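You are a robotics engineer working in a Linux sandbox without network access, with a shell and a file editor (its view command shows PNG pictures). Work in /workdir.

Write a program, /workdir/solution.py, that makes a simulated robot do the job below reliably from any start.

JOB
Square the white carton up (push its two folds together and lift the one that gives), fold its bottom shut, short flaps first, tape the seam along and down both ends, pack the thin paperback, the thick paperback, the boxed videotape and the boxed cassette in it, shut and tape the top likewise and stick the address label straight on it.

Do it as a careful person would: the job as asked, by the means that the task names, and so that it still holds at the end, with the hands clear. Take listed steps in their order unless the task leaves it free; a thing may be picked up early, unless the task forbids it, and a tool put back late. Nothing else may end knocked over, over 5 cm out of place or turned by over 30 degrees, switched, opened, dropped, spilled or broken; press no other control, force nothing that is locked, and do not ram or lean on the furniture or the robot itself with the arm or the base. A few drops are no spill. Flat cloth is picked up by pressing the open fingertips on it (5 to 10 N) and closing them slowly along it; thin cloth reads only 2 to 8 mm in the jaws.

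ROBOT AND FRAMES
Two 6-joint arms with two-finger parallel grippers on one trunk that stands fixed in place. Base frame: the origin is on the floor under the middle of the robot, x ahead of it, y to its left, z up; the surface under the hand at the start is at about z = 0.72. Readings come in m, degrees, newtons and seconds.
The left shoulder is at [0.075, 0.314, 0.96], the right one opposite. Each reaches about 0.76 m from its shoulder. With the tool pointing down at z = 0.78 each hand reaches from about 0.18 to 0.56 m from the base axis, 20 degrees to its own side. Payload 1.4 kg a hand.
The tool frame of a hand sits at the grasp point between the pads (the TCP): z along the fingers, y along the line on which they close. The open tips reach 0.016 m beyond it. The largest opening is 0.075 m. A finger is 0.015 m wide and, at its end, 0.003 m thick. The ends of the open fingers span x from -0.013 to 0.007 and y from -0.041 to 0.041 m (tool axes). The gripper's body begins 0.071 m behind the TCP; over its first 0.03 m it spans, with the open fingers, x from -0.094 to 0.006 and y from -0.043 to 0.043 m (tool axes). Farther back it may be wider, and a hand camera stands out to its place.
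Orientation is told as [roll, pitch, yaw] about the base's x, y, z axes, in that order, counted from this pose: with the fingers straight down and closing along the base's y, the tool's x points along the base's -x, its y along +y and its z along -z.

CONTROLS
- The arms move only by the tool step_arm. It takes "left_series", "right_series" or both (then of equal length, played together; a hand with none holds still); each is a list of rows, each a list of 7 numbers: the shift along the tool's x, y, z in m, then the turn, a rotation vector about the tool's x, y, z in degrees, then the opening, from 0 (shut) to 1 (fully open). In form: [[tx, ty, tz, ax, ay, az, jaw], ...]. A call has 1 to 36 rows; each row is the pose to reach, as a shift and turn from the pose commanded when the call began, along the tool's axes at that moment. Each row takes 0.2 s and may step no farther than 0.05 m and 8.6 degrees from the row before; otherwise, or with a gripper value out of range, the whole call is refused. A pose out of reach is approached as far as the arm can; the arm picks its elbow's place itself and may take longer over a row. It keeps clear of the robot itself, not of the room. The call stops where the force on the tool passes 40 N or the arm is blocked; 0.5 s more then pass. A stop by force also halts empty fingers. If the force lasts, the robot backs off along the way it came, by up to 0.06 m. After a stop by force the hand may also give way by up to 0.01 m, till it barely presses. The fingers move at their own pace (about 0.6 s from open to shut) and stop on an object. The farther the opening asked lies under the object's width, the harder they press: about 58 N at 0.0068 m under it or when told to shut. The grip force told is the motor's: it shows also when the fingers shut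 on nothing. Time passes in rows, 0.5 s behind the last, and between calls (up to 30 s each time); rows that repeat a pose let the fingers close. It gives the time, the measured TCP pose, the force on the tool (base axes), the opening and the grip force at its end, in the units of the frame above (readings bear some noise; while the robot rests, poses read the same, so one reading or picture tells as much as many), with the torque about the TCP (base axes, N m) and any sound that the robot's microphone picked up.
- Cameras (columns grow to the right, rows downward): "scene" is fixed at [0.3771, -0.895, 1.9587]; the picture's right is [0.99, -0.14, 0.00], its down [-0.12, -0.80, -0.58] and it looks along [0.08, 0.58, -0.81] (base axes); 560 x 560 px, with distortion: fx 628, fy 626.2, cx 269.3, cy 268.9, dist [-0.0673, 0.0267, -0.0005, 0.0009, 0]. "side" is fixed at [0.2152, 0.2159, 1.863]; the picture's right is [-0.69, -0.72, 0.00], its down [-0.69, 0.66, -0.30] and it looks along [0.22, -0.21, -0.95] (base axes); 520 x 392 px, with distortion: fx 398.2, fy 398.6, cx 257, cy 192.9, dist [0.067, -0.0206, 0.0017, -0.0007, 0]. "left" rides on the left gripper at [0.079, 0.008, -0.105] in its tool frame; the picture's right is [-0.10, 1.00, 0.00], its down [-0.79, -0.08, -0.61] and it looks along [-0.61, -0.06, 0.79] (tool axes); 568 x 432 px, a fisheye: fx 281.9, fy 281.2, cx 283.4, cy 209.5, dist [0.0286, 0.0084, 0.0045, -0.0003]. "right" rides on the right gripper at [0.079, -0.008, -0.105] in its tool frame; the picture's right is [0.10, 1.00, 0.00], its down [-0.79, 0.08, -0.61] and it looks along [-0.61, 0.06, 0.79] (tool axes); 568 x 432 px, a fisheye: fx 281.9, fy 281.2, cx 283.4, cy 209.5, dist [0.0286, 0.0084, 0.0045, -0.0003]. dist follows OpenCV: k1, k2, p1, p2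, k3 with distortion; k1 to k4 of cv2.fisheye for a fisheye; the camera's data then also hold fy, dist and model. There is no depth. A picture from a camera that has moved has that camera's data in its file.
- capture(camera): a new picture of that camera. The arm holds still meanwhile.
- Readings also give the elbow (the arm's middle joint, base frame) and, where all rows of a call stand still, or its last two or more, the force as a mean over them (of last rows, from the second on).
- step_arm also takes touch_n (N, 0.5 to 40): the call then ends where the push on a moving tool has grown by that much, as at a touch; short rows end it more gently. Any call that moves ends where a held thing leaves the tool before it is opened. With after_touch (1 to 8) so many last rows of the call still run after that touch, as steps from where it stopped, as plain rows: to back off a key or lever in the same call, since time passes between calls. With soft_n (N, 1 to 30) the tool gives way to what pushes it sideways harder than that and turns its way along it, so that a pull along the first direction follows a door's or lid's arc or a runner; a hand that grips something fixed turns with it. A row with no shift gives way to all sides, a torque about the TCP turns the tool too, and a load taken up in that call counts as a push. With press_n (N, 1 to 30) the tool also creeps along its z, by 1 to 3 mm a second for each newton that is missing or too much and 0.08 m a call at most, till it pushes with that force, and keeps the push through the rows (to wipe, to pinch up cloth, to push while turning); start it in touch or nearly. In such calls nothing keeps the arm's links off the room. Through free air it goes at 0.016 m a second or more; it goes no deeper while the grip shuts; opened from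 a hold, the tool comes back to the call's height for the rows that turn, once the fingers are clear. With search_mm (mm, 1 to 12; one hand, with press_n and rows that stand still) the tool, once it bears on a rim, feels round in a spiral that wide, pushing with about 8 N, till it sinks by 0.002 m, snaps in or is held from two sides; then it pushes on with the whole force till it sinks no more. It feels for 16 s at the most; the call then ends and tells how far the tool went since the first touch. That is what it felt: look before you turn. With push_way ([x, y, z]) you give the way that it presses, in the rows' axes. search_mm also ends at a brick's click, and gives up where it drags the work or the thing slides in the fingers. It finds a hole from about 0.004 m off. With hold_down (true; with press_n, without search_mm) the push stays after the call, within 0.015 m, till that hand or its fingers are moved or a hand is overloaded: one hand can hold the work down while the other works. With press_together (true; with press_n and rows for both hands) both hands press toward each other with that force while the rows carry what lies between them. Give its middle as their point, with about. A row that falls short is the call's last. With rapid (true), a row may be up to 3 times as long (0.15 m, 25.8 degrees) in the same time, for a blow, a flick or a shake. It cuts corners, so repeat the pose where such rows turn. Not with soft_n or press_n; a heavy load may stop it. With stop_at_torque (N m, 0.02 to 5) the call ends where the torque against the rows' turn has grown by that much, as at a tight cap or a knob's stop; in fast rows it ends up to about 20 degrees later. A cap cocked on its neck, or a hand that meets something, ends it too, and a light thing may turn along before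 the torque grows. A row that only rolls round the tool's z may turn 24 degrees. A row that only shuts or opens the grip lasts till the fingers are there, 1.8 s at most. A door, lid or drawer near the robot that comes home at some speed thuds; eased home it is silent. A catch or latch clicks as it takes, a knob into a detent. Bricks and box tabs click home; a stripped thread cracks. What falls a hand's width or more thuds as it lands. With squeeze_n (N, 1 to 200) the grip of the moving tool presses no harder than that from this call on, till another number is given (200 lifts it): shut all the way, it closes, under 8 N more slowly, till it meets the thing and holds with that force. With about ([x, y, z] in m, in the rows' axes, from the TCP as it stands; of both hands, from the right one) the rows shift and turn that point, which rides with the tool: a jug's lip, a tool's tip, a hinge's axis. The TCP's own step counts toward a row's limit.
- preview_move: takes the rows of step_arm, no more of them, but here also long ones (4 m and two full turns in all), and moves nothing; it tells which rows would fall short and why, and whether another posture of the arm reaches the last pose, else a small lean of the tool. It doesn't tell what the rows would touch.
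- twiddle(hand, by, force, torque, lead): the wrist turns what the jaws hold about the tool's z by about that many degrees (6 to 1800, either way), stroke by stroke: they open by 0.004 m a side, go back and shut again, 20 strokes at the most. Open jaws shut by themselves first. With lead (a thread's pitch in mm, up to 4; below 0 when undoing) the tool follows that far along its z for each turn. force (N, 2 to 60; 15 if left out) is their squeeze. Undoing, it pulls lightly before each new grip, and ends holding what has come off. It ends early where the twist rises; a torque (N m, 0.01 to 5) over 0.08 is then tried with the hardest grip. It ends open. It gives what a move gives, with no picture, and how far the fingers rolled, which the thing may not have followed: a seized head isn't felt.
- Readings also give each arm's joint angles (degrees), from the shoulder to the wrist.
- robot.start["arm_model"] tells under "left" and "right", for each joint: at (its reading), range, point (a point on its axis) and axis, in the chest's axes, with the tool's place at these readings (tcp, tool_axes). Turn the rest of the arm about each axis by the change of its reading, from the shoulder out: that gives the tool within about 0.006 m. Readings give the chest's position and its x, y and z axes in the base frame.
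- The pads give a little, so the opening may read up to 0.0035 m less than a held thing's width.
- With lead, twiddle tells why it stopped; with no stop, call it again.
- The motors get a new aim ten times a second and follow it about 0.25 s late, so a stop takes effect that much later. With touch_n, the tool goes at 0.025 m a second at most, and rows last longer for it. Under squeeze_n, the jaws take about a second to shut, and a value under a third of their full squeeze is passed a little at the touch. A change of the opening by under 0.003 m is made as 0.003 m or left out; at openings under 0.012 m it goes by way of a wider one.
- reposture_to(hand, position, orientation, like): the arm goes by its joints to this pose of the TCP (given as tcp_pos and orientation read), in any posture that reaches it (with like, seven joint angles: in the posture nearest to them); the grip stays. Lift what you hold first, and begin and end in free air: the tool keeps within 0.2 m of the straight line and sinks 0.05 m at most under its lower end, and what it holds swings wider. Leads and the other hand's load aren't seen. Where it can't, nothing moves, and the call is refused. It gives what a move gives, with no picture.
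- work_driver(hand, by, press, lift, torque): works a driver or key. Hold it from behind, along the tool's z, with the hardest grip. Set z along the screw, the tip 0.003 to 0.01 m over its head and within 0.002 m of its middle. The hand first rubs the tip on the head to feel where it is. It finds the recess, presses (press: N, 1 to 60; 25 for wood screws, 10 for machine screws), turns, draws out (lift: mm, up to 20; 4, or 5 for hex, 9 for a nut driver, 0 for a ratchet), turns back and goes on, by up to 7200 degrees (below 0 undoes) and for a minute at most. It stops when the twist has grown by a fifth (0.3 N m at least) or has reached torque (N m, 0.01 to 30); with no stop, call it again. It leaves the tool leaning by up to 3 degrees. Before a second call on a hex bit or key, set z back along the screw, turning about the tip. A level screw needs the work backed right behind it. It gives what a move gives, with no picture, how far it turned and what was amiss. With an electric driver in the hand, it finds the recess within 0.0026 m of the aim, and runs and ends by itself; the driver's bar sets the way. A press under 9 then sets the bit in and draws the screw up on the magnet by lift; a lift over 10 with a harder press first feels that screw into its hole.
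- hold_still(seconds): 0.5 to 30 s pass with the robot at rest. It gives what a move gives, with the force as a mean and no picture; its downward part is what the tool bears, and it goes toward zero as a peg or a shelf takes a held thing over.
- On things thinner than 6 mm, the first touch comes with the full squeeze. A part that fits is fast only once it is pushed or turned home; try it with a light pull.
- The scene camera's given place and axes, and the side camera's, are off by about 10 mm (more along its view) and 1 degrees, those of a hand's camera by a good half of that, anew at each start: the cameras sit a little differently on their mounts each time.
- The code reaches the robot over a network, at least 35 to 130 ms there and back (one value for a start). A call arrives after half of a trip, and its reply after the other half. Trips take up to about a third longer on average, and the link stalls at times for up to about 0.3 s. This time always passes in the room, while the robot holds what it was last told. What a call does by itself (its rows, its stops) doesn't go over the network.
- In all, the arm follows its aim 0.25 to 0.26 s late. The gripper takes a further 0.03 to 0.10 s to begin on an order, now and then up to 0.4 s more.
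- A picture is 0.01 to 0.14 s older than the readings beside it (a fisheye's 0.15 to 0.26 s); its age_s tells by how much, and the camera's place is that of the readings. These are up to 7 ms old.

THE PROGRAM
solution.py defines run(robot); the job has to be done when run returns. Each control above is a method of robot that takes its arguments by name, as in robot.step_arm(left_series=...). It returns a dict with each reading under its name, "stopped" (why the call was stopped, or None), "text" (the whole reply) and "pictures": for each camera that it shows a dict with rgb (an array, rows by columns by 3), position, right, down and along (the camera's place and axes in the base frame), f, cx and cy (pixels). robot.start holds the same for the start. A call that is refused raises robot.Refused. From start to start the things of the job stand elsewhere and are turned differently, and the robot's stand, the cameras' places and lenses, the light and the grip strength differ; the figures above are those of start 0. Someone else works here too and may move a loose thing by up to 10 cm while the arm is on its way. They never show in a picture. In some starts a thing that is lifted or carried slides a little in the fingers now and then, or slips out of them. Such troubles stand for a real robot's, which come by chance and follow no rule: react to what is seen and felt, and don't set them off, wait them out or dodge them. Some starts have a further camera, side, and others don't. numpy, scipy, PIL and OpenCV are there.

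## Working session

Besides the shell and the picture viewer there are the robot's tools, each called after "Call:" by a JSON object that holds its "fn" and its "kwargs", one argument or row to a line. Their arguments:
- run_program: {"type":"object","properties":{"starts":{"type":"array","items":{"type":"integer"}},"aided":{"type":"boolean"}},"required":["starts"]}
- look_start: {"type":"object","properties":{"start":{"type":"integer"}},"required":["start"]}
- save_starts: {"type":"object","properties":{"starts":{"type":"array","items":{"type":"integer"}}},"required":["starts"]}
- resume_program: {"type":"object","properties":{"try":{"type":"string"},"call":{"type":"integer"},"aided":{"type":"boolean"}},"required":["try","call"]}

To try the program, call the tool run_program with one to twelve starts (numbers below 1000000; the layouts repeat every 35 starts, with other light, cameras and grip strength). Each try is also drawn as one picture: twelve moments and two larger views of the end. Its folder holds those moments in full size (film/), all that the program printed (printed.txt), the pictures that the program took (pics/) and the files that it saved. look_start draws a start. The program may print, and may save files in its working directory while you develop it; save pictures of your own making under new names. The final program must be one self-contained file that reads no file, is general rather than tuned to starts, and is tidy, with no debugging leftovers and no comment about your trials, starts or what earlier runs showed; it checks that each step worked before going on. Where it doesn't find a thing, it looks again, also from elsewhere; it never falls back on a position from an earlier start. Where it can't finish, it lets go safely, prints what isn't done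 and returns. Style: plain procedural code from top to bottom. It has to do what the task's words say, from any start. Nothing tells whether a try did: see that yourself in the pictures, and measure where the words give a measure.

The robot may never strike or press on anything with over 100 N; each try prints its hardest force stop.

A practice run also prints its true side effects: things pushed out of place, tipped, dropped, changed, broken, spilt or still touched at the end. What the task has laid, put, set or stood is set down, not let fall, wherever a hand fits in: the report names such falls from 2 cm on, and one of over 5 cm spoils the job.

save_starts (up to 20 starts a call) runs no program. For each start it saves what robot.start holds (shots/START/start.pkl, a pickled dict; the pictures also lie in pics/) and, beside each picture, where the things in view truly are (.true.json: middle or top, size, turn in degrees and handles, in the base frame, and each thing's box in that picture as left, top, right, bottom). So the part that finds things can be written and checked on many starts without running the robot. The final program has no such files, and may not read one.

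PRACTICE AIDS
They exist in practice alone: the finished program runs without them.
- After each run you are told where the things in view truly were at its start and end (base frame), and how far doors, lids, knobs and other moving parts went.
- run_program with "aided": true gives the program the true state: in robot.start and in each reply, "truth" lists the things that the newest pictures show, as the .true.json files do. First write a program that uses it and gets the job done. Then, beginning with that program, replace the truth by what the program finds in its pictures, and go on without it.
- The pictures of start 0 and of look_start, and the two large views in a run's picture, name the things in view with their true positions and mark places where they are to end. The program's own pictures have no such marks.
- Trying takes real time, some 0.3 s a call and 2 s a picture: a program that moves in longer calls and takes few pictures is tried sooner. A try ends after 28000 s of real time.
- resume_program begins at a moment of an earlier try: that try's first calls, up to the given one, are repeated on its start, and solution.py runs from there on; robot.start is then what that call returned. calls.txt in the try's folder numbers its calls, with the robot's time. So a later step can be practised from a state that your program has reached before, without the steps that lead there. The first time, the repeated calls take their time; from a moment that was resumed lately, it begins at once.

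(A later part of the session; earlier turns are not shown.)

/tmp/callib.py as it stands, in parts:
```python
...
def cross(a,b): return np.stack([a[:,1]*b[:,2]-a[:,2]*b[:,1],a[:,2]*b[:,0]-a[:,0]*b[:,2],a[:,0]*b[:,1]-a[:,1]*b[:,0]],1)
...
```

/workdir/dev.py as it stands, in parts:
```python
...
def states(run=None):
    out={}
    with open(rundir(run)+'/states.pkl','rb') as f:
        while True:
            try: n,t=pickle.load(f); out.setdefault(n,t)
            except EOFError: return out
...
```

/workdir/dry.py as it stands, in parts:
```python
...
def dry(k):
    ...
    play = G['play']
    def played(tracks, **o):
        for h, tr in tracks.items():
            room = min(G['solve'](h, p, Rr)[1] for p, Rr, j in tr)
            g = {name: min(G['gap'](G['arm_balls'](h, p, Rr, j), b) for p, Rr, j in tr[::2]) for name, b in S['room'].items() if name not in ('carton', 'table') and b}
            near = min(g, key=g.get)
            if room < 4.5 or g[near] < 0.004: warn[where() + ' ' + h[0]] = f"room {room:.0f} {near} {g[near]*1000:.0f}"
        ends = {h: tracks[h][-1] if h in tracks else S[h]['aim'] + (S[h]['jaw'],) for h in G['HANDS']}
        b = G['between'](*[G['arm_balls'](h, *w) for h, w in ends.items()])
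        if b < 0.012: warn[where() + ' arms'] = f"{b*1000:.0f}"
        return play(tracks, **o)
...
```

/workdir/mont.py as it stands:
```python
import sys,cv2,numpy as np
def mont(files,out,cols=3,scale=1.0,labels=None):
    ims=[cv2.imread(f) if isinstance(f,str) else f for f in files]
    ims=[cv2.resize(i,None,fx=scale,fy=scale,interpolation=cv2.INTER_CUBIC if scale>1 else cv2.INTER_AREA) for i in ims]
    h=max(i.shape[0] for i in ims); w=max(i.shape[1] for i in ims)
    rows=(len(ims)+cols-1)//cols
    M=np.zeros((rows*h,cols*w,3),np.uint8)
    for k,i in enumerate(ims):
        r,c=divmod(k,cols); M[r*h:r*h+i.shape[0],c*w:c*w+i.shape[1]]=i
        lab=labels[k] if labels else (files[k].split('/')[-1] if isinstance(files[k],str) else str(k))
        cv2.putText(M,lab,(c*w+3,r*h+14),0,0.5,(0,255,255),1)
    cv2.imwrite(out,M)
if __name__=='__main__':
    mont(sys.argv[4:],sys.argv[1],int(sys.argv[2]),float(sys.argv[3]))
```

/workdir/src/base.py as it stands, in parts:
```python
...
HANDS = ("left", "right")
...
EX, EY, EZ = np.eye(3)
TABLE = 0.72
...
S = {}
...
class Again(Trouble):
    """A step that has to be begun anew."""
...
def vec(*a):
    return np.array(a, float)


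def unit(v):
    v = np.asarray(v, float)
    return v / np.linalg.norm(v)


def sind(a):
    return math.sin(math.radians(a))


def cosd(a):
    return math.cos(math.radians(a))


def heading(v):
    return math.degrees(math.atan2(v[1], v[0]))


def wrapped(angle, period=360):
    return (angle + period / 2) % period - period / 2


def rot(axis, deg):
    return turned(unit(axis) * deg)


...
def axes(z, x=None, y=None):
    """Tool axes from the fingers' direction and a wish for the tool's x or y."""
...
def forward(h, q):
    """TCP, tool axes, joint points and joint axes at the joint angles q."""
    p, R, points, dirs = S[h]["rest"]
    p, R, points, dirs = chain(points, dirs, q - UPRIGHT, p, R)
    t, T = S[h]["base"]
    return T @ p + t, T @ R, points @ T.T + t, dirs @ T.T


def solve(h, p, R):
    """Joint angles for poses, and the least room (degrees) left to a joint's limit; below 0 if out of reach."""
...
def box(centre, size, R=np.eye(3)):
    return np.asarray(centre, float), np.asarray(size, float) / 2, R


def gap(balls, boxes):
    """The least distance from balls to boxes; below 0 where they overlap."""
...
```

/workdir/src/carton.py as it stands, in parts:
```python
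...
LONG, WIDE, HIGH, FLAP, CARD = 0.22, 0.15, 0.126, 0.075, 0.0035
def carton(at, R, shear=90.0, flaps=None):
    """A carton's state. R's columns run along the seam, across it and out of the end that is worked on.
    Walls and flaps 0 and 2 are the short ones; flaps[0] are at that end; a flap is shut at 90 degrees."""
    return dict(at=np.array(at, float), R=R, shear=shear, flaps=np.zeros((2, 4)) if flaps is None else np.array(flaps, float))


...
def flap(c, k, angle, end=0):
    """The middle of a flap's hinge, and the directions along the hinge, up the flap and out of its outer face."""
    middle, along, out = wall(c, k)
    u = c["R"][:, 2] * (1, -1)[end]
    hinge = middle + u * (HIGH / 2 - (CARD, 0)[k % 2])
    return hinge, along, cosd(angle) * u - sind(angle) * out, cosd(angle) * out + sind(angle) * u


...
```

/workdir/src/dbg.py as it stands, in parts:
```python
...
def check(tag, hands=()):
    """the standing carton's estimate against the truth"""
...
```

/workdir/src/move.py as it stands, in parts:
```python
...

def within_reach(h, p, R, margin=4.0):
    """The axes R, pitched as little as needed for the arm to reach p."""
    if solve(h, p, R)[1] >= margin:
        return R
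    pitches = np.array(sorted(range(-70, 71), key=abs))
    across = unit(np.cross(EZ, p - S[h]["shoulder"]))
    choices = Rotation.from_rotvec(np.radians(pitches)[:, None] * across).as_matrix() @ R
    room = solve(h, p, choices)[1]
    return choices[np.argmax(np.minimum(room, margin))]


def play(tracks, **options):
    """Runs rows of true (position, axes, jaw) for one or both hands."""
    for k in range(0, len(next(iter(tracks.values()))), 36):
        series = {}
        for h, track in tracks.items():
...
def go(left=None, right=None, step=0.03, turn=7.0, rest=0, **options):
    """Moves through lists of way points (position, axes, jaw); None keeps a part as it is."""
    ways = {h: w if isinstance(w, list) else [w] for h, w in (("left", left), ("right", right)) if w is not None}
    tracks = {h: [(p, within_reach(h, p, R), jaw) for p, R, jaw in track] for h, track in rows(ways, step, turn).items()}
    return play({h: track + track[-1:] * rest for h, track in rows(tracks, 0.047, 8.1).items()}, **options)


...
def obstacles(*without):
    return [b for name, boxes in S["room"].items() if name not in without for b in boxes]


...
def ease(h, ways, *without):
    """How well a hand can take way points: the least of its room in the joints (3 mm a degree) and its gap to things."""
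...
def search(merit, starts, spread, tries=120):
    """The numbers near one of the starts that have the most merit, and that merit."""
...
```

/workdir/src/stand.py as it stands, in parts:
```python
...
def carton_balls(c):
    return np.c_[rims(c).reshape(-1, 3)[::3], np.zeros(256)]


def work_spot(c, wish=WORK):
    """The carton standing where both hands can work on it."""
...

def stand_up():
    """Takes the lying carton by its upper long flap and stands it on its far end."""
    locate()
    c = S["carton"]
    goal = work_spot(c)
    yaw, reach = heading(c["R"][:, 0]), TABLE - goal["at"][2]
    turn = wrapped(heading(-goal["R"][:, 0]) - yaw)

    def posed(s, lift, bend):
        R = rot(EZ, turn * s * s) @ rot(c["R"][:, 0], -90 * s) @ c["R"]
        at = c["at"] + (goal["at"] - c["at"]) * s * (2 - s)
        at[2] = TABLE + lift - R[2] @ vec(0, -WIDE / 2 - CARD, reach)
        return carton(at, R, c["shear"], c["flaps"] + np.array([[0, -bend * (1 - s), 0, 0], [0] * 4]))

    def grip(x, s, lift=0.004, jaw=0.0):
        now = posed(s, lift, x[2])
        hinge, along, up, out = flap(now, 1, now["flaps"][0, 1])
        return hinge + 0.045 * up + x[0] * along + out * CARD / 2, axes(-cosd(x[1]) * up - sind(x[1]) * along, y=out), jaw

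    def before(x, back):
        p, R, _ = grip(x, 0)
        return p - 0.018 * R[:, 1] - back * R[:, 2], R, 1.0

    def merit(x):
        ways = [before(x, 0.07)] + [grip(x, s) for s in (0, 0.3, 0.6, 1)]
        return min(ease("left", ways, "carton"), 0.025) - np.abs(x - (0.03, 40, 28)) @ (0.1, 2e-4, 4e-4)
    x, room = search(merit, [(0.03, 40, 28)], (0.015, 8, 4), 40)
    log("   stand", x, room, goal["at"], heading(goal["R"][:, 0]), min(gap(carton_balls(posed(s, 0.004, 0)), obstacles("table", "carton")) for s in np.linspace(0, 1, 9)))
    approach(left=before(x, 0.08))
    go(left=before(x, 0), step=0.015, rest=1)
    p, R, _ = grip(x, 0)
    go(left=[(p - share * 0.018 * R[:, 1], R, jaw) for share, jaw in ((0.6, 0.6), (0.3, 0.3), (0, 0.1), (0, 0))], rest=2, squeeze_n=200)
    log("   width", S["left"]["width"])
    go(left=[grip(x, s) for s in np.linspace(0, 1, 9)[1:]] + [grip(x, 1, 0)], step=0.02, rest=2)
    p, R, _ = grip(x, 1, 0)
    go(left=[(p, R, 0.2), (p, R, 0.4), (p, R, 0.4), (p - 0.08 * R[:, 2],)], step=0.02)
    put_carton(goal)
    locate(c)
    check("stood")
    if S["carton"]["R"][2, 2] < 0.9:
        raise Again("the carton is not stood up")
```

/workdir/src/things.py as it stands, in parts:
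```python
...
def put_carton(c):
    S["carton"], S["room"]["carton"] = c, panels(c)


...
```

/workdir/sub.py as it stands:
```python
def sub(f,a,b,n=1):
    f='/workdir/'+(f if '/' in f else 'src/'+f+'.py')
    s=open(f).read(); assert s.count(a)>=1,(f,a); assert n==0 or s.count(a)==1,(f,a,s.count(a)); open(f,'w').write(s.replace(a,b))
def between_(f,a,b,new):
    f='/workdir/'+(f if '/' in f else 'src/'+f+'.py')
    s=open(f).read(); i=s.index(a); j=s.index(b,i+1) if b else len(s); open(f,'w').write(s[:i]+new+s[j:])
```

```bash
cd /workdir && cat > /tmp/e.py <<'E'
exec(open('/workdir/sub.py').read())
between_('move','def within_reach','def play','''def within_reach(h, p, R, margin=4.0):
    """The axes R, rolled and pitched as little as needed for the arm to reach p."""
    q, room = solve(h, p, R)
    if room >= margin:
        return R
    low, high = S[h]["range"][5] + S[h]["offset"][5]
    q[5] = np.clip(q[5], low + margin, high - margin)
    R = forward(h, q)[1]
    pitches = np.arange(-70, 71)
    across = unit(np.cross(EZ, p - S[h]["shoulder"]))
    choices = Rotation.from_rotvec(np.radians(pitches)[:, None] * across).as_matrix() @ R
    return choices[np.argmax(np.minimum(solve(h, p, choices)[1], margin) - 0.1 * np.abs(pitches))]


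''')
s=open('src/stand.py').read()
s=s[:s.index('def stand_up')]+'''def stand_up():
    """Takes the lying carton by its upper long flap, carries it hanging, sets its far edge down and tips it over that edge."""
    locate()
    c = S["carton"]
    goal = work_spot(c)
    turn = wrapped(heading(-goal["R"][:, 0]) - heading(c["R"][:, 0]))
    foot = vec(0, -WIDE / 2 - CARD, TABLE - goal["at"][2])
    first, last = c["at"] + c["R"] @ foot, goal["at"] + goal["R"] @ (foot * vec(1, -1, 1))

    def posed(tilt, bend=0.0):
        s = min(1.0, tilt / 55)
        R = rot(EZ, turn * s * s) @ rot(c["R"][:, 0], -tilt) @ c["R"]
        edge = first + (last - first) * s * (2 - s) + np.interp(tilt, (0, 25, 55, 62), (0, 0.015, 0.012, 0.001)) * EZ
        return carton(edge - R @ foot, R, c["shear"], c["flaps"] + np.array([[0, -bend * (1 - s), 0, 0], [0] * 4]))

    def grip(x, tilt):
        now = posed(tilt, x[2])
        hinge, along, up, out = flap(now, 1, now["flaps"][0, 1])
        return hinge + 0.045 * up + x[0] * along + out * CARD / 2, axes(-cosd(x[1]) * up - sind(x[1]) * along, y=out), 0.0

    def before(x, back):
        p, R, _ = grip(x, 0)
        return p - 0.018 * R[:, 1] - back * R[:, 2], R, 1.0

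    def merit(x):
        ways = [before(x, 0.07)] + [grip(x, tilt) for tilt in (0, 30, 55, 90)]
        return min(ease("left", ways, "carton"), 0.025) - np.abs(x - (0.03, 40, 28)) @ (0.1, 2e-4, 4e-4)
    x, room = search(merit, [(0.03, 40, 28)], (0.015, 8, 4), 40)
    log("   stand", x, room, goal["at"], heading(goal["R"][:, 0]), min(gap(carton_balls(posed(t)), obstacles("table", "carton")) for t in range(0, 91, 6)))
    approach(left=before(x, 0.08))
    go(left=before(x, 0), right=(S["right"]["aim"][0] + vec(0, -0.17, 0.04),), step=0.015, rest=1)
    p, R, _ = grip(x, 0)
    go(left=[(p - share * 0.018 * R[:, 1], R, jaw) for share, jaw in ((0.6, 0.6), (0.3, 0.3), (0, 0.1), (0, 0))], rest=2, squeeze_n=200)
    log("   width", S["left"]["width"])
    go(left=[grip(x, tilt) for tilt in (10, 20, 30, 40, 48, 55, 62, 70, 80, 90)], step=0.02, turn=5, rest=2)
    p, R, _ = grip(x, 90)
    go(left=[(p, R, 0.2), (p, R, 0.4), (p, R, 0.4), (p - 0.08 * R[:, 2],)], step=0.02)
    put_carton(goal)
    locate(c)
    check("stood")
    if S["carton"]["R"][2, 2] < 0.9:
        raise Again("the carton is not stood up")
'''
open('src/stand.py','w').write(s)
E
python3 /tmp/e.py; cat > /tmp/a.py <<'E'
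exec(open('/workdir/dev.py').read())
import re
class Stop(Exception): pass
def approach(**k): raise Stop
locate=lambda *a:None
log=lambda *a:print(*[np.round(x,3) if not isinstance(x,str) else x for x in a])
for d in sorted(glob.glob('/workdir/runs/091*')+glob.glob('/workdir/runs/085*')):
    t=open(d+'/log.txt').read(); st=states(d.split('/')[-1])
    for n in re.findall(r'mark (?:square|laid) call (\d+)',t):
        S.update(st[int(n)]); S['room'].setdefault("trunk", [box((-0.04, 0, 0.66), (0.4, 0.9, 0.4))])
        for h in HANDS: S[h].setdefault('load',[])
        print(d[-10:],n,S['carton']['at'][:2].round(2),round(heading(S['carton']['R'][:,0])),end='')
        try: stand_up()
        except Stop: pass
E
python3 /tmp/a.py
```

```text
085_start0 69 [ 0.42 -0.11] -106   stand [ 0.03 40.   28.  ] 0.025 [ 0.44  -0.03   0.858] 130.0 0.017
085_start1 69 [ 0.42 -0.08] -107   stand [ 0.028 40.    27.991] 0.025 [ 0.44  -0.03   0.858] 130.0 0.013
085_start1 239 [0.44 0.  ] -88   stand [ 0.028 36.093 28.508] 0.024 [ 0.44  -0.03   0.786] 130.0 0.048
085_start3 69 [ 0.39 -0.2 ] -100   stand [ 0.027 40.181 30.18 ] 0.024 [ 0.44  -0.03   0.858] 130.0 0.002
085_start3 237 [ 0.44 -0.02] -95   stand [ 0.021 34.468 28.147] 0.023 [ 0.44  -0.03   0.786] 130.0 0.047
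091_start0 88 [ 0.4  -0.11] -111   stand [ 0.03 40.   28.  ] 0.025 [ 0.44  -0.03   0.858] 130.0 0.005
091_start2 73 [ 0.38 -0.01] -114   stand [ 0.03  48.575 35.246] 0.02 [ 0.44  -0.027  0.858] 130.046 -0.004
091_start2 373 [0.43 0.01] -91   stand [ 0.021 34.468 28.147] 0.023 [ 0.44  -0.03   0.786] 130.0 0.012
091_start3 72 [ 0.39 -0.19] -102   stand [ 0.026 39.481 29.546] 0.024 [ 0.44  -0.03   0.858] 130.0 0.005
091_start4 56 [ 0.42 -0.04] -104   stand [ 0.026 32.943 32.336] 0.021 [ 0.44  -0.03   0.858] 130.0 0.022
091_start4 291 [0.44 0.02] -93   stand [ 0.019 29.83  28.181] 0.022 [ 0.44  -0.03   0.786] 130.0 0.043
091_start5 72 [ 0.38 -0.04] -111   stand [ 0.03  60.77  33.327] 0.019 [ 0.44  -0.03   0.858] 130.0 -0.002
091_start5 317 [0.45 0.  ] -94   stand [ 0.029 30.363 28.181] 0.023 [ 0.44  -0.03   0.786] 130.0 0.012
091_start6 91 [0.51 0.06] -82   stand [ 0.03  40.369 29.568] 0.024 [0.439 0.01  0.858] 130.148 0.01
```

```bash
cd /workdir && cat > /tmp/a.py <<'E'
exec(open('/workdir/dev.py').read())
import re
for d in sorted(glob.glob('/workdir/runs/091*')):
    st=states(d.split('/')[-1]); last=None
    for n,s in st.items():
        t=s['last'].get('text','')
        if 'out of reach' in t and t!=last:
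            print(d[-6:],n,s.get('done',[''])[-1:], [l[:230] for l in t.split('\n') if 'reach' in l], s['left']['p'].round(2), s['right']['p'].round(2))
        last=t
st=states('091_start2')
for n in range(80,88):
    s=st[n]; print(n,s['last']['time'],s['left']['p'],s['left']['aim'][0],s['left']['width'],s['left']['force'],np.round(s['left']['q']))
E
python3 /tmp/a.py
```

```text
start2 279 ['last bottom flap'] ['right hand out of reach, approached as far as the arm can: row 1 (row 1: joint 6 at its end (1 is at the shoulder); short by 0.008 m and 0.0 degrees)'] [0.4  0.01 0.94] [ 0.49 -0.31  0.75]
start2 725 ['gun back'] ["left hand out of reach, approached as far as the arm can: row 5 (row 5: the arm would meet the robot's body; short by 0.007 m and 4.0 degrees)"] [0.27 0.16 0.83] [ 0.45 -0.04  0.78]
start2 726 ['gun back'] ["left hand out of reach, approached as far as the arm can: row 1 (row 1: the arm would meet the robot's body; short by 0.005 m and 4.0 degrees)"] [0.27 0.16 0.83] [ 0.45 -0.04  0.78]
start2 727 ['gun back'] ["left hand out of reach, approached as far as the arm can: row 1 (row 1: the arm would meet the robot's body; short by 0.012 m and 3.0 degrees)"] [0.27 0.16 0.83] [ 0.44 -0.04  0.79]
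start2 740 ['gun back'] ["left hand out of reach, approached as far as the arm can: row 5 (row 5: the arm would meet the robot's body; short by 0.01 m and 4.0 degrees)"] [0.28 0.16 0.83] [ 0.46 -0.04  0.78]
start2 741 ['gun back'] ["left hand out of reach, approached as far as the arm can: row 1 (row 1: the arm would meet the robot's body; short by 0.005 m and 4.0 degrees)"] [0.28 0.16 0.83] [ 0.45 -0.04  0.78]
start2 742 ['gun back'] ["left hand out of reach, approached as far as the arm can: row 1 (row 1: the arm would meet the robot's body; short by 0.011 m and 3.0 degrees)"] [0.28 0.16 0.83] [ 0.45 -0.05  0.79]
start2 755 ['gun back'] ["left hand out of reach, approached as far as the arm can: row 4 (row 4: the arm would meet the robot's body; short by 0.004 m and 2.0 degrees)"] [0.29 0.16 0.83] [ 0.46 -0.05  0.78]
start2 756 ['gun back'] ["left hand out of reach, approached as far as the arm can: row 1 (row 1: the arm would meet the robot's body; short by 0.005 m and 4.0 degrees)"] [0.29 0.16 0.83] [ 0.45 -0.05  0.78]
start2 757 ['gun back'] ["left hand out of reach, approached as far as the arm can: row 1 (row 1: the arm would meet the robot's body; short by 0.01 m and 3.0 degrees)"] [0.29 0.16 0.83] [ 0.44 -0.05  0.78]
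start3 169 ['stood'] ['right hand out of reach, approached as far as the arm can: row 30 (row 30: the arm would meet the other arm; short by 0.004 m and 0.0 degrees)'] [0.53 0.15 0.86] [ 0.56 -0.01  0.87]
80 133.6 [0.2798 0.1363 0.9115] [0.2818 0.1332 0.9156] 0.075 [0.7 0.  1.5] [  10.  -22.  166.   -7.   28. -106.]
81 133.6 [0.2798 0.1363 0.9115] [0.2818 0.1332 0.9156] 0.075 [0.7 0.  1.5] [  10.  -22.  166.   -7.   28. -106.]
82 133.6 [0.2798 0.1363 0.9115] [0.2818 0.1332 0.9156] 0.075 [0.7 0.  1.5] [  10.  -22.  166.   -7.   28. -106.]
83 133.6 [0.2798 0.1363 0.9115] [0.2818 0.1332 0.9156] 0.075 [0.7 0.  1.5] [  10.  -22.  166.   -7.   28. -106.]
84 135.9 [0.29   0.0611 0.8855] [0.2945 0.0588 0.8891] 0.075 [-1.8  2.1  1.9] [ 30.   2. 167. -49.  43. -86.]
85 142.9 [0.3062 0.0517 0.9163] [0.3032 0.0548 0.9043] 0.0031 [ 0.8 -0.2 -1.4] [ 30.  -2. 163. -45.  43. -87.]
86 148.1 [0.5206 0.0324 1.0189] [0.4833 0.0412 0.9652] 0.0033 [ 2.   2.2 15.4] [ 27.  17.  98.   2.  73. -22.]
87 150.3 [0.4487 0.0896 1.0157] [0.4427 0.0891 1.0146] 0.0301 [ 4.6 -2.1  2.3] [ 23.   5. 105.  20.  70. -17.]
```

```bash
cd /workdir; wc -l src/*.py exp/f1.py; cat exp/f1.py; cat src/base.py
```

```text
   213 src/base.py
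    95 src/calib.py
    71 src/cam.py
   127 src/carton.py
   208 src/dbg.py
   154 src/fold.py
   155 src/gun.py
    64 src/label.py
   259 src/move.py
   216 src/pack.py
    95 src/see.py
   177 src/square.py
   123 src/stand.py
    92 src/tape.py
   138 src/things.py
    69 src/turn.py
    34 exp/f1.py
  2290 total


def tape_end():
    park_gun(); mark("parked")
    hold_shut(); mark("held")
    fetch_gun()
    tape_seam()


def shut_and_tape(end, depth):
    return [(f"near {end} flap", crease_near_flap), (f"three {end} flaps", lambda: fold_three_flaps(depth)), (f"last {end} flap", crease_long_flaps),
            (f"{end} taped", tape_end)]


def run(robot):
    robot = begin(robot)
    stages = [("found", find_things), ("square", square_up), ("stood", stand_up), *shut_and_tape("bottom", 0.024), ("laid", lay_down), ("turned", stand_up),
              *[(name, pack_next) for name in ITEMS], *shut_and_tape("top", 0.012), ("gun back", return_gun), ("label", stick_label)]
    done = S.setdefault("done", [])
    last = max([-1] + [k for k, (name, _) in enumerate(stages) if name in done])
    for name, stage in stages[last + 1:]:
        for k in range(4):
            try:
                stage()
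                break
            except Again as why:
                log("   AGAIN", name, why)
                withdraw()
        else:
            raise Trouble(name)
        done.append(name)
        if name == "found":
            align()
        mark(name)
import functools
import math
import re
import numpy as np
import cv2
from scipy.spatial.transform import Rotation

HANDS = ("left", "right")
DOWN = np.diag([-1.0, 1.0, -1.0])
EX, EY, EZ = np.eye(3)
TABLE = 0.72
FINGER_END = np.array([0, 0, 0.016])
S = {}


class Trouble(Exception):
    """A step that can't be done."""


class Again(Trouble):
    """A step that has to be begun anew."""


class Dropped(Again):
    """A thing has slipped out of the fingers."""


def vec(*a):
    return np.array(a, float)


def unit(v):
    v = np.asarray(v, float)
    return v / np.linalg.norm(v)


def sind(a):
    return math.sin(math.radians(a))


def cosd(a):
    return math.cos(math.radians(a))


def heading(v):
    return math.degrees(math.atan2(v[1], v[0]))


def wrapped(angle, period=360):
    return (angle + period / 2) % period - period / 2


def rot(axis, deg):
    return turned(unit(axis) * deg)


def rotvec(R):
    return np.degrees(Rotation.from_matrix(R).as_rotvec())


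def turned(degrees):
    """The rotation that a rotation vector stands for."""
    return cv2.Rodrigues(np.radians(degrees))[0]


def square(M):
    """The rotation nearest to M."""
    U, _, V = np.linalg.svd(M)
    return U @ V


def axes(z, x=None, y=None):
    """Tool axes from the fingers' direction and a wish for the tool's x or y."""
    z = unit(z)
    if x is not None:
        y = unit(np.cross(z, x))
    else:
        y = unit(np.asarray(y, float) - z * np.dot(y, z))
    return np.column_stack([np.cross(y, z), y, z])


# ---------------------------------------------------------------- arm model

JOINTS = [0, 1, 3, 4, 5, 6]
UPRIGHT = vec(0, 0, 90, 0, 90, 0)
SOFT = np.degrees(1 / vec(250, 320, 300, 17, 14, 8))    # degrees by which a motor yields to 1 N m
FLEX = vec(0.07, 0.05, 0.08, 0.28, 0.7, 0.8)            # degrees by which a link then bends, unseen by the motor


def chain(points, dirs, angles, p, R):
    """Turns a tool pose and the joints themselves about the joints, from the shoulder out."""
    T, t, new_points, new_dirs = np.eye(3), np.zeros(3), [], []
    for a, c, d in zip(dirs, points, np.radians(angles)):
        new_points.append(T @ c + t)
        new_dirs.append(T @ a)
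        J = cv2.Rodrigues(a * d)[0]
        t = t + T @ (c - J @ c)
        T = T @ J
    return T @ p + t, T @ R, np.array(new_points), np.array(new_dirs)


def load_arms(start):
    chest, A = np.array(start["chest position"]), np.array(start["chest axes"]).T
    for h in HANDS:
        m = start["arm_model"][h]
        rest = chain(chest + np.array(m["point"])[JOINTS] @ A.T, [unit(A @ m["axis"][j]) for j in JOINTS],
                     UPRIGHT - np.array(m["at"])[JOINTS], chest + A @ m["tcp"], square(A @ np.array(m["tool_axes"]).T))
        S[h] = dict(rest=rest, shoulder=rest[2][0], range=np.array(m["range"])[JOINTS], offset=np.zeros(6),
                    base=(np.zeros(3), np.eye(3)))


def forward(h, q):
    """TCP, tool axes, joint points and joint axes at the joint angles q."""
    p, R, points, dirs = S[h]["rest"]
    p, R, points, dirs = chain(points, dirs, q - UPRIGHT, p, R)
    t, T = S[h]["base"]
    return T @ p + t, T @ R, points @ T.T + t, dirs @ T.T


def solve(h, p, R):
    """Joint angles for poses, and the least room (degrees) left to a joint's limit; below 0 if out of reach."""
    tcp, R0, pts, dirs = S[h]["rest"]
    t, T = S[h]["base"]
    p, R = (p - t) @ T, T.T @ R
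    side = dirs[0, 2]
    wrist = vec(pts[4, 0], pts[4, 1], pts[5, 2])
    W = p + R @ (R0.T @ (wrist - tcp)) - pts[0]
    psi = np.arctan2(W[..., 1], W[..., 0])
    M = R @ R0.T
    c, s = np.cos(psi)[..., None], np.sin(psi)[..., None]
    r0, r1, r2 = c * M[..., 0, :] + s * M[..., 1, :], c * M[..., 1, :] - s * M[..., 0, :], M[..., 2, :]
    pitch, yaw = np.arctan2(-r2[..., 0], r0[..., 0]), np.arcsin(np.clip(r1[..., 0], -1, 1))
    roll = np.arctan2(-r1[..., 2], r1[..., 1])
    link = wrist[0] - pts[3, 0]
    x = np.hypot(W[..., 0], W[..., 1]) - link * np.cos(pitch) - (pts[1, 0] - pts[0, 0])
    z = W[..., 2] + link * np.sin(pitch) - (pts[1, 2] - pts[0, 2])
    upper, fore = pts[2, 2] - pts[1, 2], (pts[3] - pts[2])[[0, 2]]
    lower = np.linalg.norm(fore)
    cos = (x * x + z * z - upper ** 2 - lower ** 2) / (2 * upper * lower)
    bend = np.arccos(np.clip(cos, -1, 1))
    q2 = np.arctan2(x, z) - np.arctan2(lower * np.sin(bend), upper + lower * np.cos(bend))
    q3 = bend + math.atan2(fore[1], fore[0])
    q = np.degrees(np.stack([side * psi, q2, q3, pitch - q2 - q3 + math.pi / 2, math.pi / 2 - side * yaw, side * roll], -1))
    low, high = S[h]["range"].T + S[h]["offset"]
    room = np.minimum(np.minimum(q - low, high - q).min(-1), np.degrees(bend) - 20)
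    return q, np.where(cos > 1, -20 - 100 * (cos - 1), room)


def droop(h, q):
    """Degrees by which the links bend under their own weight."""
    p, R, points, dirs = forward(h, q)
    torque = np.zeros(6)
    for k, weight, at in ((2, 10, points[1:3].mean(0)), (3, 9, points[2:4].mean(0)), (4, 4, points[4]), (5, 4, points[5]),
                          (6, 7, p + R @ vec(-0.03, 0, -0.09))):
        torque[:k] -= weight * (dirs[:k, 0] * (at[1] - points[:k, 1]) - dirs[:k, 1] * (at[0] - points[:k, 0]))
    return FLEX * torque


def give(h, q, force, at):
    """Degrees by which the joints give way while the hand pushes with a force at a point."""
    _, _, points, dirs = forward(h, q)
    return np.cross(dirs, at - points) @ force * (SOFT + FLEX)


# ---------------------------------------------------------------- room for a hand

def line(a, b, n, radius):
    t = np.arange(n)[:, None] / (n - 1)
    return np.append(a, radius) * (1 - t) + np.append(b, radius) * t


@functools.lru_cache(None)
def hand_balls(jaw):
    """Balls (x, y, z, radius) in the tool frame that outline the fingers and the palm."""
    w, parts = jaw * 0.0375, []
    for s in (-1, 1):
        for x0, x1, x2 in ((0.007, 0.007, 0.005), (0.001, -0.013, -0.035), (-0.005, -0.033, -0.075)):
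            parts += [line((x0, s * (w + 0.0023), 0.016), (x1, s * (w + 0.009), -0.014), 4, 0),
                      line((x1, s * (w + 0.009), -0.014), (x2, s * (w + 0.028), -0.06), 5, 0),
                      line((x0, s * w, 0.016), (x2, s * w, -0.06), 5, 0)]
    return np.vstack(parts + [line((-0.088, y, -0.08), (-0.008, y, -0.08), 5, 0.016) for y in (-0.03, 0, 0.03)])


WRIST = np.vstack([line((-0.044, 0, -0.11), (-0.044, 0, -0.19), 4, 0.032), line((0, 0, -0.124), (0.07, 0, -0.122), 6, 0.007),
                   [(0.086, 0, -0.118, 0.022)]])


def arm_balls(h, p, R, jaw, q=None):
    """Balls in the base frame that outline the hand, what it holds, and last the wrist and the arm."""
    balls = np.vstack([hand_balls(round(jaw, 1))] + S[h]["load"] + [WRIST])
    _, _, points, dirs = forward(h, solve(h, p, R)[0] if q is None else q)
    wrist, up = p + R @ vec(-0.044, 0, -0.166), dirs[4] * S[h]["rest"][3][4, 2]
    return np.vstack([np.c_[p + balls[:, :3] @ R.T, balls[:, 3]], line(wrist + 0.05 * up, wrist + 0.08 * up, 2, 0.045),
                      line(points[3], wrist + 0.06 * up, 3, 0.04), line(points[2], points[3], 7, 0.042),
                      line(points[1], points[2], 7, 0.042)])


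def box(centre, size, R=np.eye(3)):
    return np.asarray(centre, float), np.asarray(size, float) / 2, R


def gap(balls, boxes):
    """The least distance from balls to boxes; below 0 where they overlap."""
    if not boxes:
        return 1.0
    centre, half, R = (np.array(part) for part in zip(*boxes))
    q = np.abs((balls[:, :3] - centre[:, None]) @ R) - half[:, None]
    return (np.sqrt((np.maximum(q, 0) ** 2).sum(2)) + np.minimum(q.max(2), 0) - balls[:, 3]).min()


def between(a, b):
    """The least distance between two sets of balls."""
    return (np.linalg.norm(a[:, None, :3] - b[None, :, :3], axis=2) - a[:, None, 3] - b[None, :, 3]).min()
```

```bash
cd /workdir; cat src/move.py
```

```text
# ---------------------------------------------------------------- moving

def note(r):
    """Keeps a reply, and where the hands truly are."""
    S["last"] = r
    for h in HANDS:
        m = S[h]
        m["read"] = np.array(r[h + "_joint angles"])[JOINTS]
        m["width"], m["force"] = r[h + "_width"], np.array(r[h + "_wrist_force"])
        m["lag"] = m.get("sent", m["read"]) - m["read"]
        place(h)
    return r


def place(h):
    m = S[h]
    m["q"] = m["read"] + m["offset"] + droop(h, m["read"]) - FLEX / SOFT * m["lag"]
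    m["p"], m["R"] = forward(h, m["q"])[:2]


def stay(h):
    """Follows the robot when it makes the pose that it has reached its command."""
    m = S[h]
    m["sent"] = m["read"]
    m["aim"] = forward(h, m["read"] + m["offset"] + droop(h, m["read"]))[:2]


def renew(h):
    """Makes the pose that a hand has reached its command, so that the command is known again."""
    r = S["last"]
    try:
        r = S["robot"].reposture_to(hand=h, position=r[h + "_tcp_pos"], orientation=r[h + "_orientation"], like=r[h + "_joint angles"])
    except S["robot"].Refused:
        return
    stay(h)
    note(r)
    S[h]["unsure"] = False


def begin(robot):
    S["robot"] = robot
    S["room"] = {"table": [box((0.6, 0, TABLE - 0.05), (0.75, 2, 0.1))], "trunk": [box((-0.04, 0, 0.66), (0.4, 0.9, 0.4))]}
    S["fixed"] = [name for name in robot.start["pictures"] if name not in HANDS]
    S.update({name: {} for name in S["fixed"]})
    load_arms(robot.start)
    note(robot.start)
    for h in HANDS:
        stay(h)
        S[h].update(jaw=min(1.0, S[h]["width"] / 0.075), load=[], weight=None, unsure=False)


def blend(a, b, t):
    return a[0] + t * (b[0] - a[0]), a[1] @ Rotation.from_rotvec(t * Rotation.from_matrix(a[1].T @ b[1]).as_rotvec()).as_matrix()


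def within_reach(h, p, R, margin=4.0):
    """The axes R, rolled and pitched as little as needed for the arm to reach p."""
    q, room = solve(h, p, R)
    if room >= margin:
        return R
    low, high = S[h]["range"][5] + S[h]["offset"][5]
    q[5] = np.clip(q[5], low + margin, high - margin)
    R = forward(h, q)[1]
    pitches = np.arange(-70, 71)
    across = unit(np.cross(EZ, p - S[h]["shoulder"]))
    choices = Rotation.from_rotvec(np.radians(pitches)[:, None] * across).as_matrix() @ R
    return choices[np.argmax(np.minimum(solve(h, p, choices)[1], margin) - 0.1 * np.abs(pitches))]


def play(tracks, **options):
    """Runs rows of true (position, axes, jaw) for one or both hands."""
    for k in range(0, len(next(iter(tracks.values()))), 36):
        series = {}
        for h, track in tracks.items():
            m = S[h]
            p0, R0 = forward(h, m["sent"])[:2]
            series[h + "_series"] = []
            for p, R, m["jaw"] in track[k:k + 36]:
                q = solve(h, p, R)[0]
                m["sent"], m["aim"] = q - m["offset"] - droop(h, q), (p, R)
                if m["weight"]:
                    m["sent"] = m["sent"] + give(h, q, m["weight"][0] * EZ, p + R @ m["weight"][1])
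                p, R = forward(h, m["sent"])[:2]
                series[h + "_series"].append(np.r_[R0.T @ (p - p0), rotvec(R0.T @ R), m["jaw"]].tolist())
        r = S["robot"].step_arm(**series, **options)
        if not r["stopped"] and "out of reach" in r["text"]:
            r["stopped"] = "out of reach"
        for h in (HANDS if "passed its limit" in r["stopped"] else tracks) if r["stopped"] else ():
            S[h]["read"] = np.array(r[h + "_joint angles"])[JOINTS]
            stay(h)
        note(r)
        for h in HANDS:
            S[h]["unsure"] |= bool(r["stopped"]) and "passed its limit" not in r["stopped"]
            if S[h]["load"] and (S[h]["width"] < 0.008 or f"({h} hand): the held thing left" in (r["stopped"] or "")):
                S[h].update(load=[], weight=None)
                raise Dropped(f"the {h} hand lost what it held")
        if r["stopped"]:
            done = k + int(re.search(r"row (\d+)|$", r["stopped"])[1] or 36)
            if "left the tool" in r["stopped"] and done < len(track):
                return go(**{h: track[done:] for h, track in tracks.items()}, **options)
            break
    return r


def rows(ways, step, turn):
    """Cuts lists of way points, one list for each hand, into rows that are short enough."""
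    now = {h: (*S[h]["aim"], S[h]["jaw"]) for h in ways}
    tracks = {h: [] for h in ways}
    for k in range(max(len(w) for w in ways.values())):
        to = {}
        for h, w in ways.items():
            given = (tuple(w[k]) + (None, None))[:3] if k < len(w) else (None, None, None)
            to[h] = tuple(old if new is None else new for old, new in zip(now[h], given))
        n = max(max(1, math.ceil(np.linalg.norm(to[h][0] - now[h][0]) / step - 1e-6),
                    math.ceil(np.linalg.norm(rotvec(now[h][1].T @ to[h][1])) / turn - 1e-6)) for h in ways)
        for h in ways:
            tracks[h] += [(*blend(now[h], to[h], (i + 1) / n), to[h][2]) for i in range(n)]
        now = to
    return tracks


def go(left=None, right=None, step=0.03, turn=7.0, rest=0, **options):
    """Moves through lists of way points (position, axes, jaw); None keeps a part as it is."""
    ways = {h: w if isinstance(w, list) else [w] for h, w in (("left", left), ("right", right)) if w is not None}
    tracks = {h: [(p, within_reach(h, p, R), jaw) for p, R, jaw in track] for h, track in rows(ways, step, turn).items()}
    return play({h: track + track[-1:] * rest for h, track in rows(tracks, 0.047, 8.1).items()}, **options)


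def other(h):
    return HANDS[1 - HANDS.index(h)]


def obstacles(*without):
    return [b for name, boxes in S["room"].items() if name not in without for b in boxes]


def route(h, goal, margin=0.025):
    """Way points to a pose along straight lines of the joints, with a detour where something is in the way."""
    jaw, boxes = max(S[h]["jaw"], goal[2]), obstacles()
    fellow = arm_balls(other(h), *S[other(h)]["aim"], S[other(h)]["jaw"])[::2]

    def clearance(q):
        balls = arm_balls(h, *forward(h, q)[:2], jaw, q)
        return min(gap(balls, boxes), between(balls[::2], fellow) - 0.02)

    def joints(p, R, up=0.0, back=0.0):
        p = p + up * EZ + back * unit((S[h]["shoulder"] - p) * vec(1, 1, 0))
        low, high = S[h]["range"].T + S[h]["offset"]
        return np.clip(solve(h, p, within_reach(h, p, R, 8))[0], low + 5, high - 5)

    a, b = S[h]["aim"], (goal[0], within_reach(h, *goal[:2]))
    qa, qb = solve(h, *a)[0], solve(h, *b)[0]
    ca, cb = min(margin, clearance(qa)), min(margin, clearance(qb))
    detours = [[]]
    for up, back in ((0.04, 0), (0.08, 0), (0.08, 0.06), (0.13, 0.03), (0.13, 0.1), (0.2, 0.06), (0.2, 0.14), (0.27, 0.1)):
        ua, ub = joints(*a, up, back * 0.5), joints(*b, up, back * 0.5)
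        detours += [[ub], [ua], [ua, ub], [ua, joints(*blend(a, b, 0.5), up * 1.3, back), ub]]
    best = (-1.0, None)
    for via in detours:
        stops = [qa] + via + [qb]
        path = np.vstack([np.linspace(p, q, 2 + int(np.abs(q - p).max() / 5))[1:] for p, q in zip(stops, stops[1:])])
        worst = 0.0
        for i in np.random.default_rng(0).permutation(len(path)):
            need = min(margin, ca + 0.0006 * np.abs(path[i] - qa).max(), cb + 0.0006 * np.abs(path[i] - qb).max())
            worst = min(worst, clearance(path[i]) - need)
            if worst < best[0]:
                break
        if worst > best[0]:
            best = (worst, path)
        if worst > -0.002:
            break
    return [forward(h, q)[:2] + (goal[2],) for q in best[1][:-1]] + [b + (goal[2],)]


def travel(h, goal, **options):
    return go(**{h: route(h, goal)}, step=0.045, turn=8.0, **options)


def finger(p, R, jaw, side=0):
    """The way point that puts the outer corner of one finger's end (side 1 or -1), or the point between both, at p."""
    return np.asarray(p) - R @ vec(0.001, side * (jaw * 0.0375 + 0.0023), 0.016), R, jaw


def finger_now(h, side=0):
    return S[h]["p"] + S[h]["R"] @ vec(0.001, side * (S[h]["width"] / 2 + 0.0023), 0.016)


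def moved(way, shift, jaw=None):
    return way[0] + shift, way[1], way[2] if jaw is None else jaw


def ease(h, ways, *without):
    """How well a hand can take way points: the least of its room in the joints (3 mm a degree) and its gap to things."""
    least, boxes = 1.0, obstacles(*without)
    for p, R, jaw in ways:
        q, room = solve(h, p, R)
        if room < 0:
            return room / 1000
        least = min(least, room / 300, gap(arm_balls(h, p, R, jaw, q), boxes))
    return least


def leaning(h, way, force, at=None):
    """The way point to command so that the hand stays at `way` while it pushes with `force` at the point `at`."""
    p, R = way[:2]
    q = solve(h, p, within_reach(h, p, R))[0]
    p0, R0 = forward(h, q)[:2]
    p1, R1 = forward(h, q + give(h, q, force, p + R @ FINGER_END if at is None else at))[:2]
    return (p + p1 - p0, R1 @ R0.T @ R) + tuple(way[2:])


def settle(most=0.025, times=2, **ways):
    """Commands beyond way points by what the soft arms lack, till the fingertips are there."""
    for _ in range(times):
        moves = {}
        for h, (p, R, jaw) in ways.items():
            lack = p + R @ FINGER_END - S[h]["p"] - S[h]["R"] @ FINGER_END
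            beyond = S[h]["aim"][0] + 0.9 * lack - p
            if np.linalg.norm(lack) > 0.0025:
                moves[h] = (p + beyond * min(1.0, most / np.linalg.norm(beyond)), S[h]["aim"][1], jaw)
        if not moves or S["last"]["stopped"]:
            return
        go(**moves, step=0.012)


def reach_to(h, way, times=3, step=0.015):
    """Goes to a way point from near by, commanding beyond it by what the hand lacks."""
    m = S[h]
    lack = m["aim"][0] - m["p"] + (m["aim"][1] - m["R"]) @ FINGER_END
    go(**{h: moved(way, lack * vec(0.8, 0.8, 0))}, step=step, rest=1)
    settle(times=times, **{h: way})


def let_go(h, jaw, *shifts):
    """Opens a hand where it is, and draws it away."""
    S[h].update(load=[], weight=None)
    p, R = S[h]["aim"]
    go(**{h: [(p, R)] + [(p, R, jaw)] * 3 + [(p + shift,) for shift in shifts]}, step=0.02)


def withdraw():
    """Lets the hands go slack and lifts them off whatever they touch."""
    for h in HANDS:
        go(**{h: (S[h]["p"], S[h]["R"])}, step=0.02)
        if not S[h]["load"]:
            let_go(h, min(1.0, S[h]["width"] / 0.075 + 0.25), 0.03 * (EZ - S[h]["R"][:, 2]))


def search(merit, starts, spread, tries=120):
    """The numbers near one of the starts that have the most merit, and that merit."""
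    dice = np.random.default_rng(1)
    best = sorted(((merit(vec(*x)), vec(*x)) for x in starts), key=lambda b: -b[0])[:3]
    for k in range(tries):
        i = k % len(best) if k < 0.6 * tries else int(np.argmax([b[0] for b in best]))
        x = best[i][1] + dice.normal(size=len(spread)) * spread * (1.1 - k / tries) * (dice.random(len(spread)) < 0.7)
        best[i] = max(best[i], (merit(x), x), key=lambda b: b[0])
    return max(best, key=lambda b: b[0])[::-1]
```

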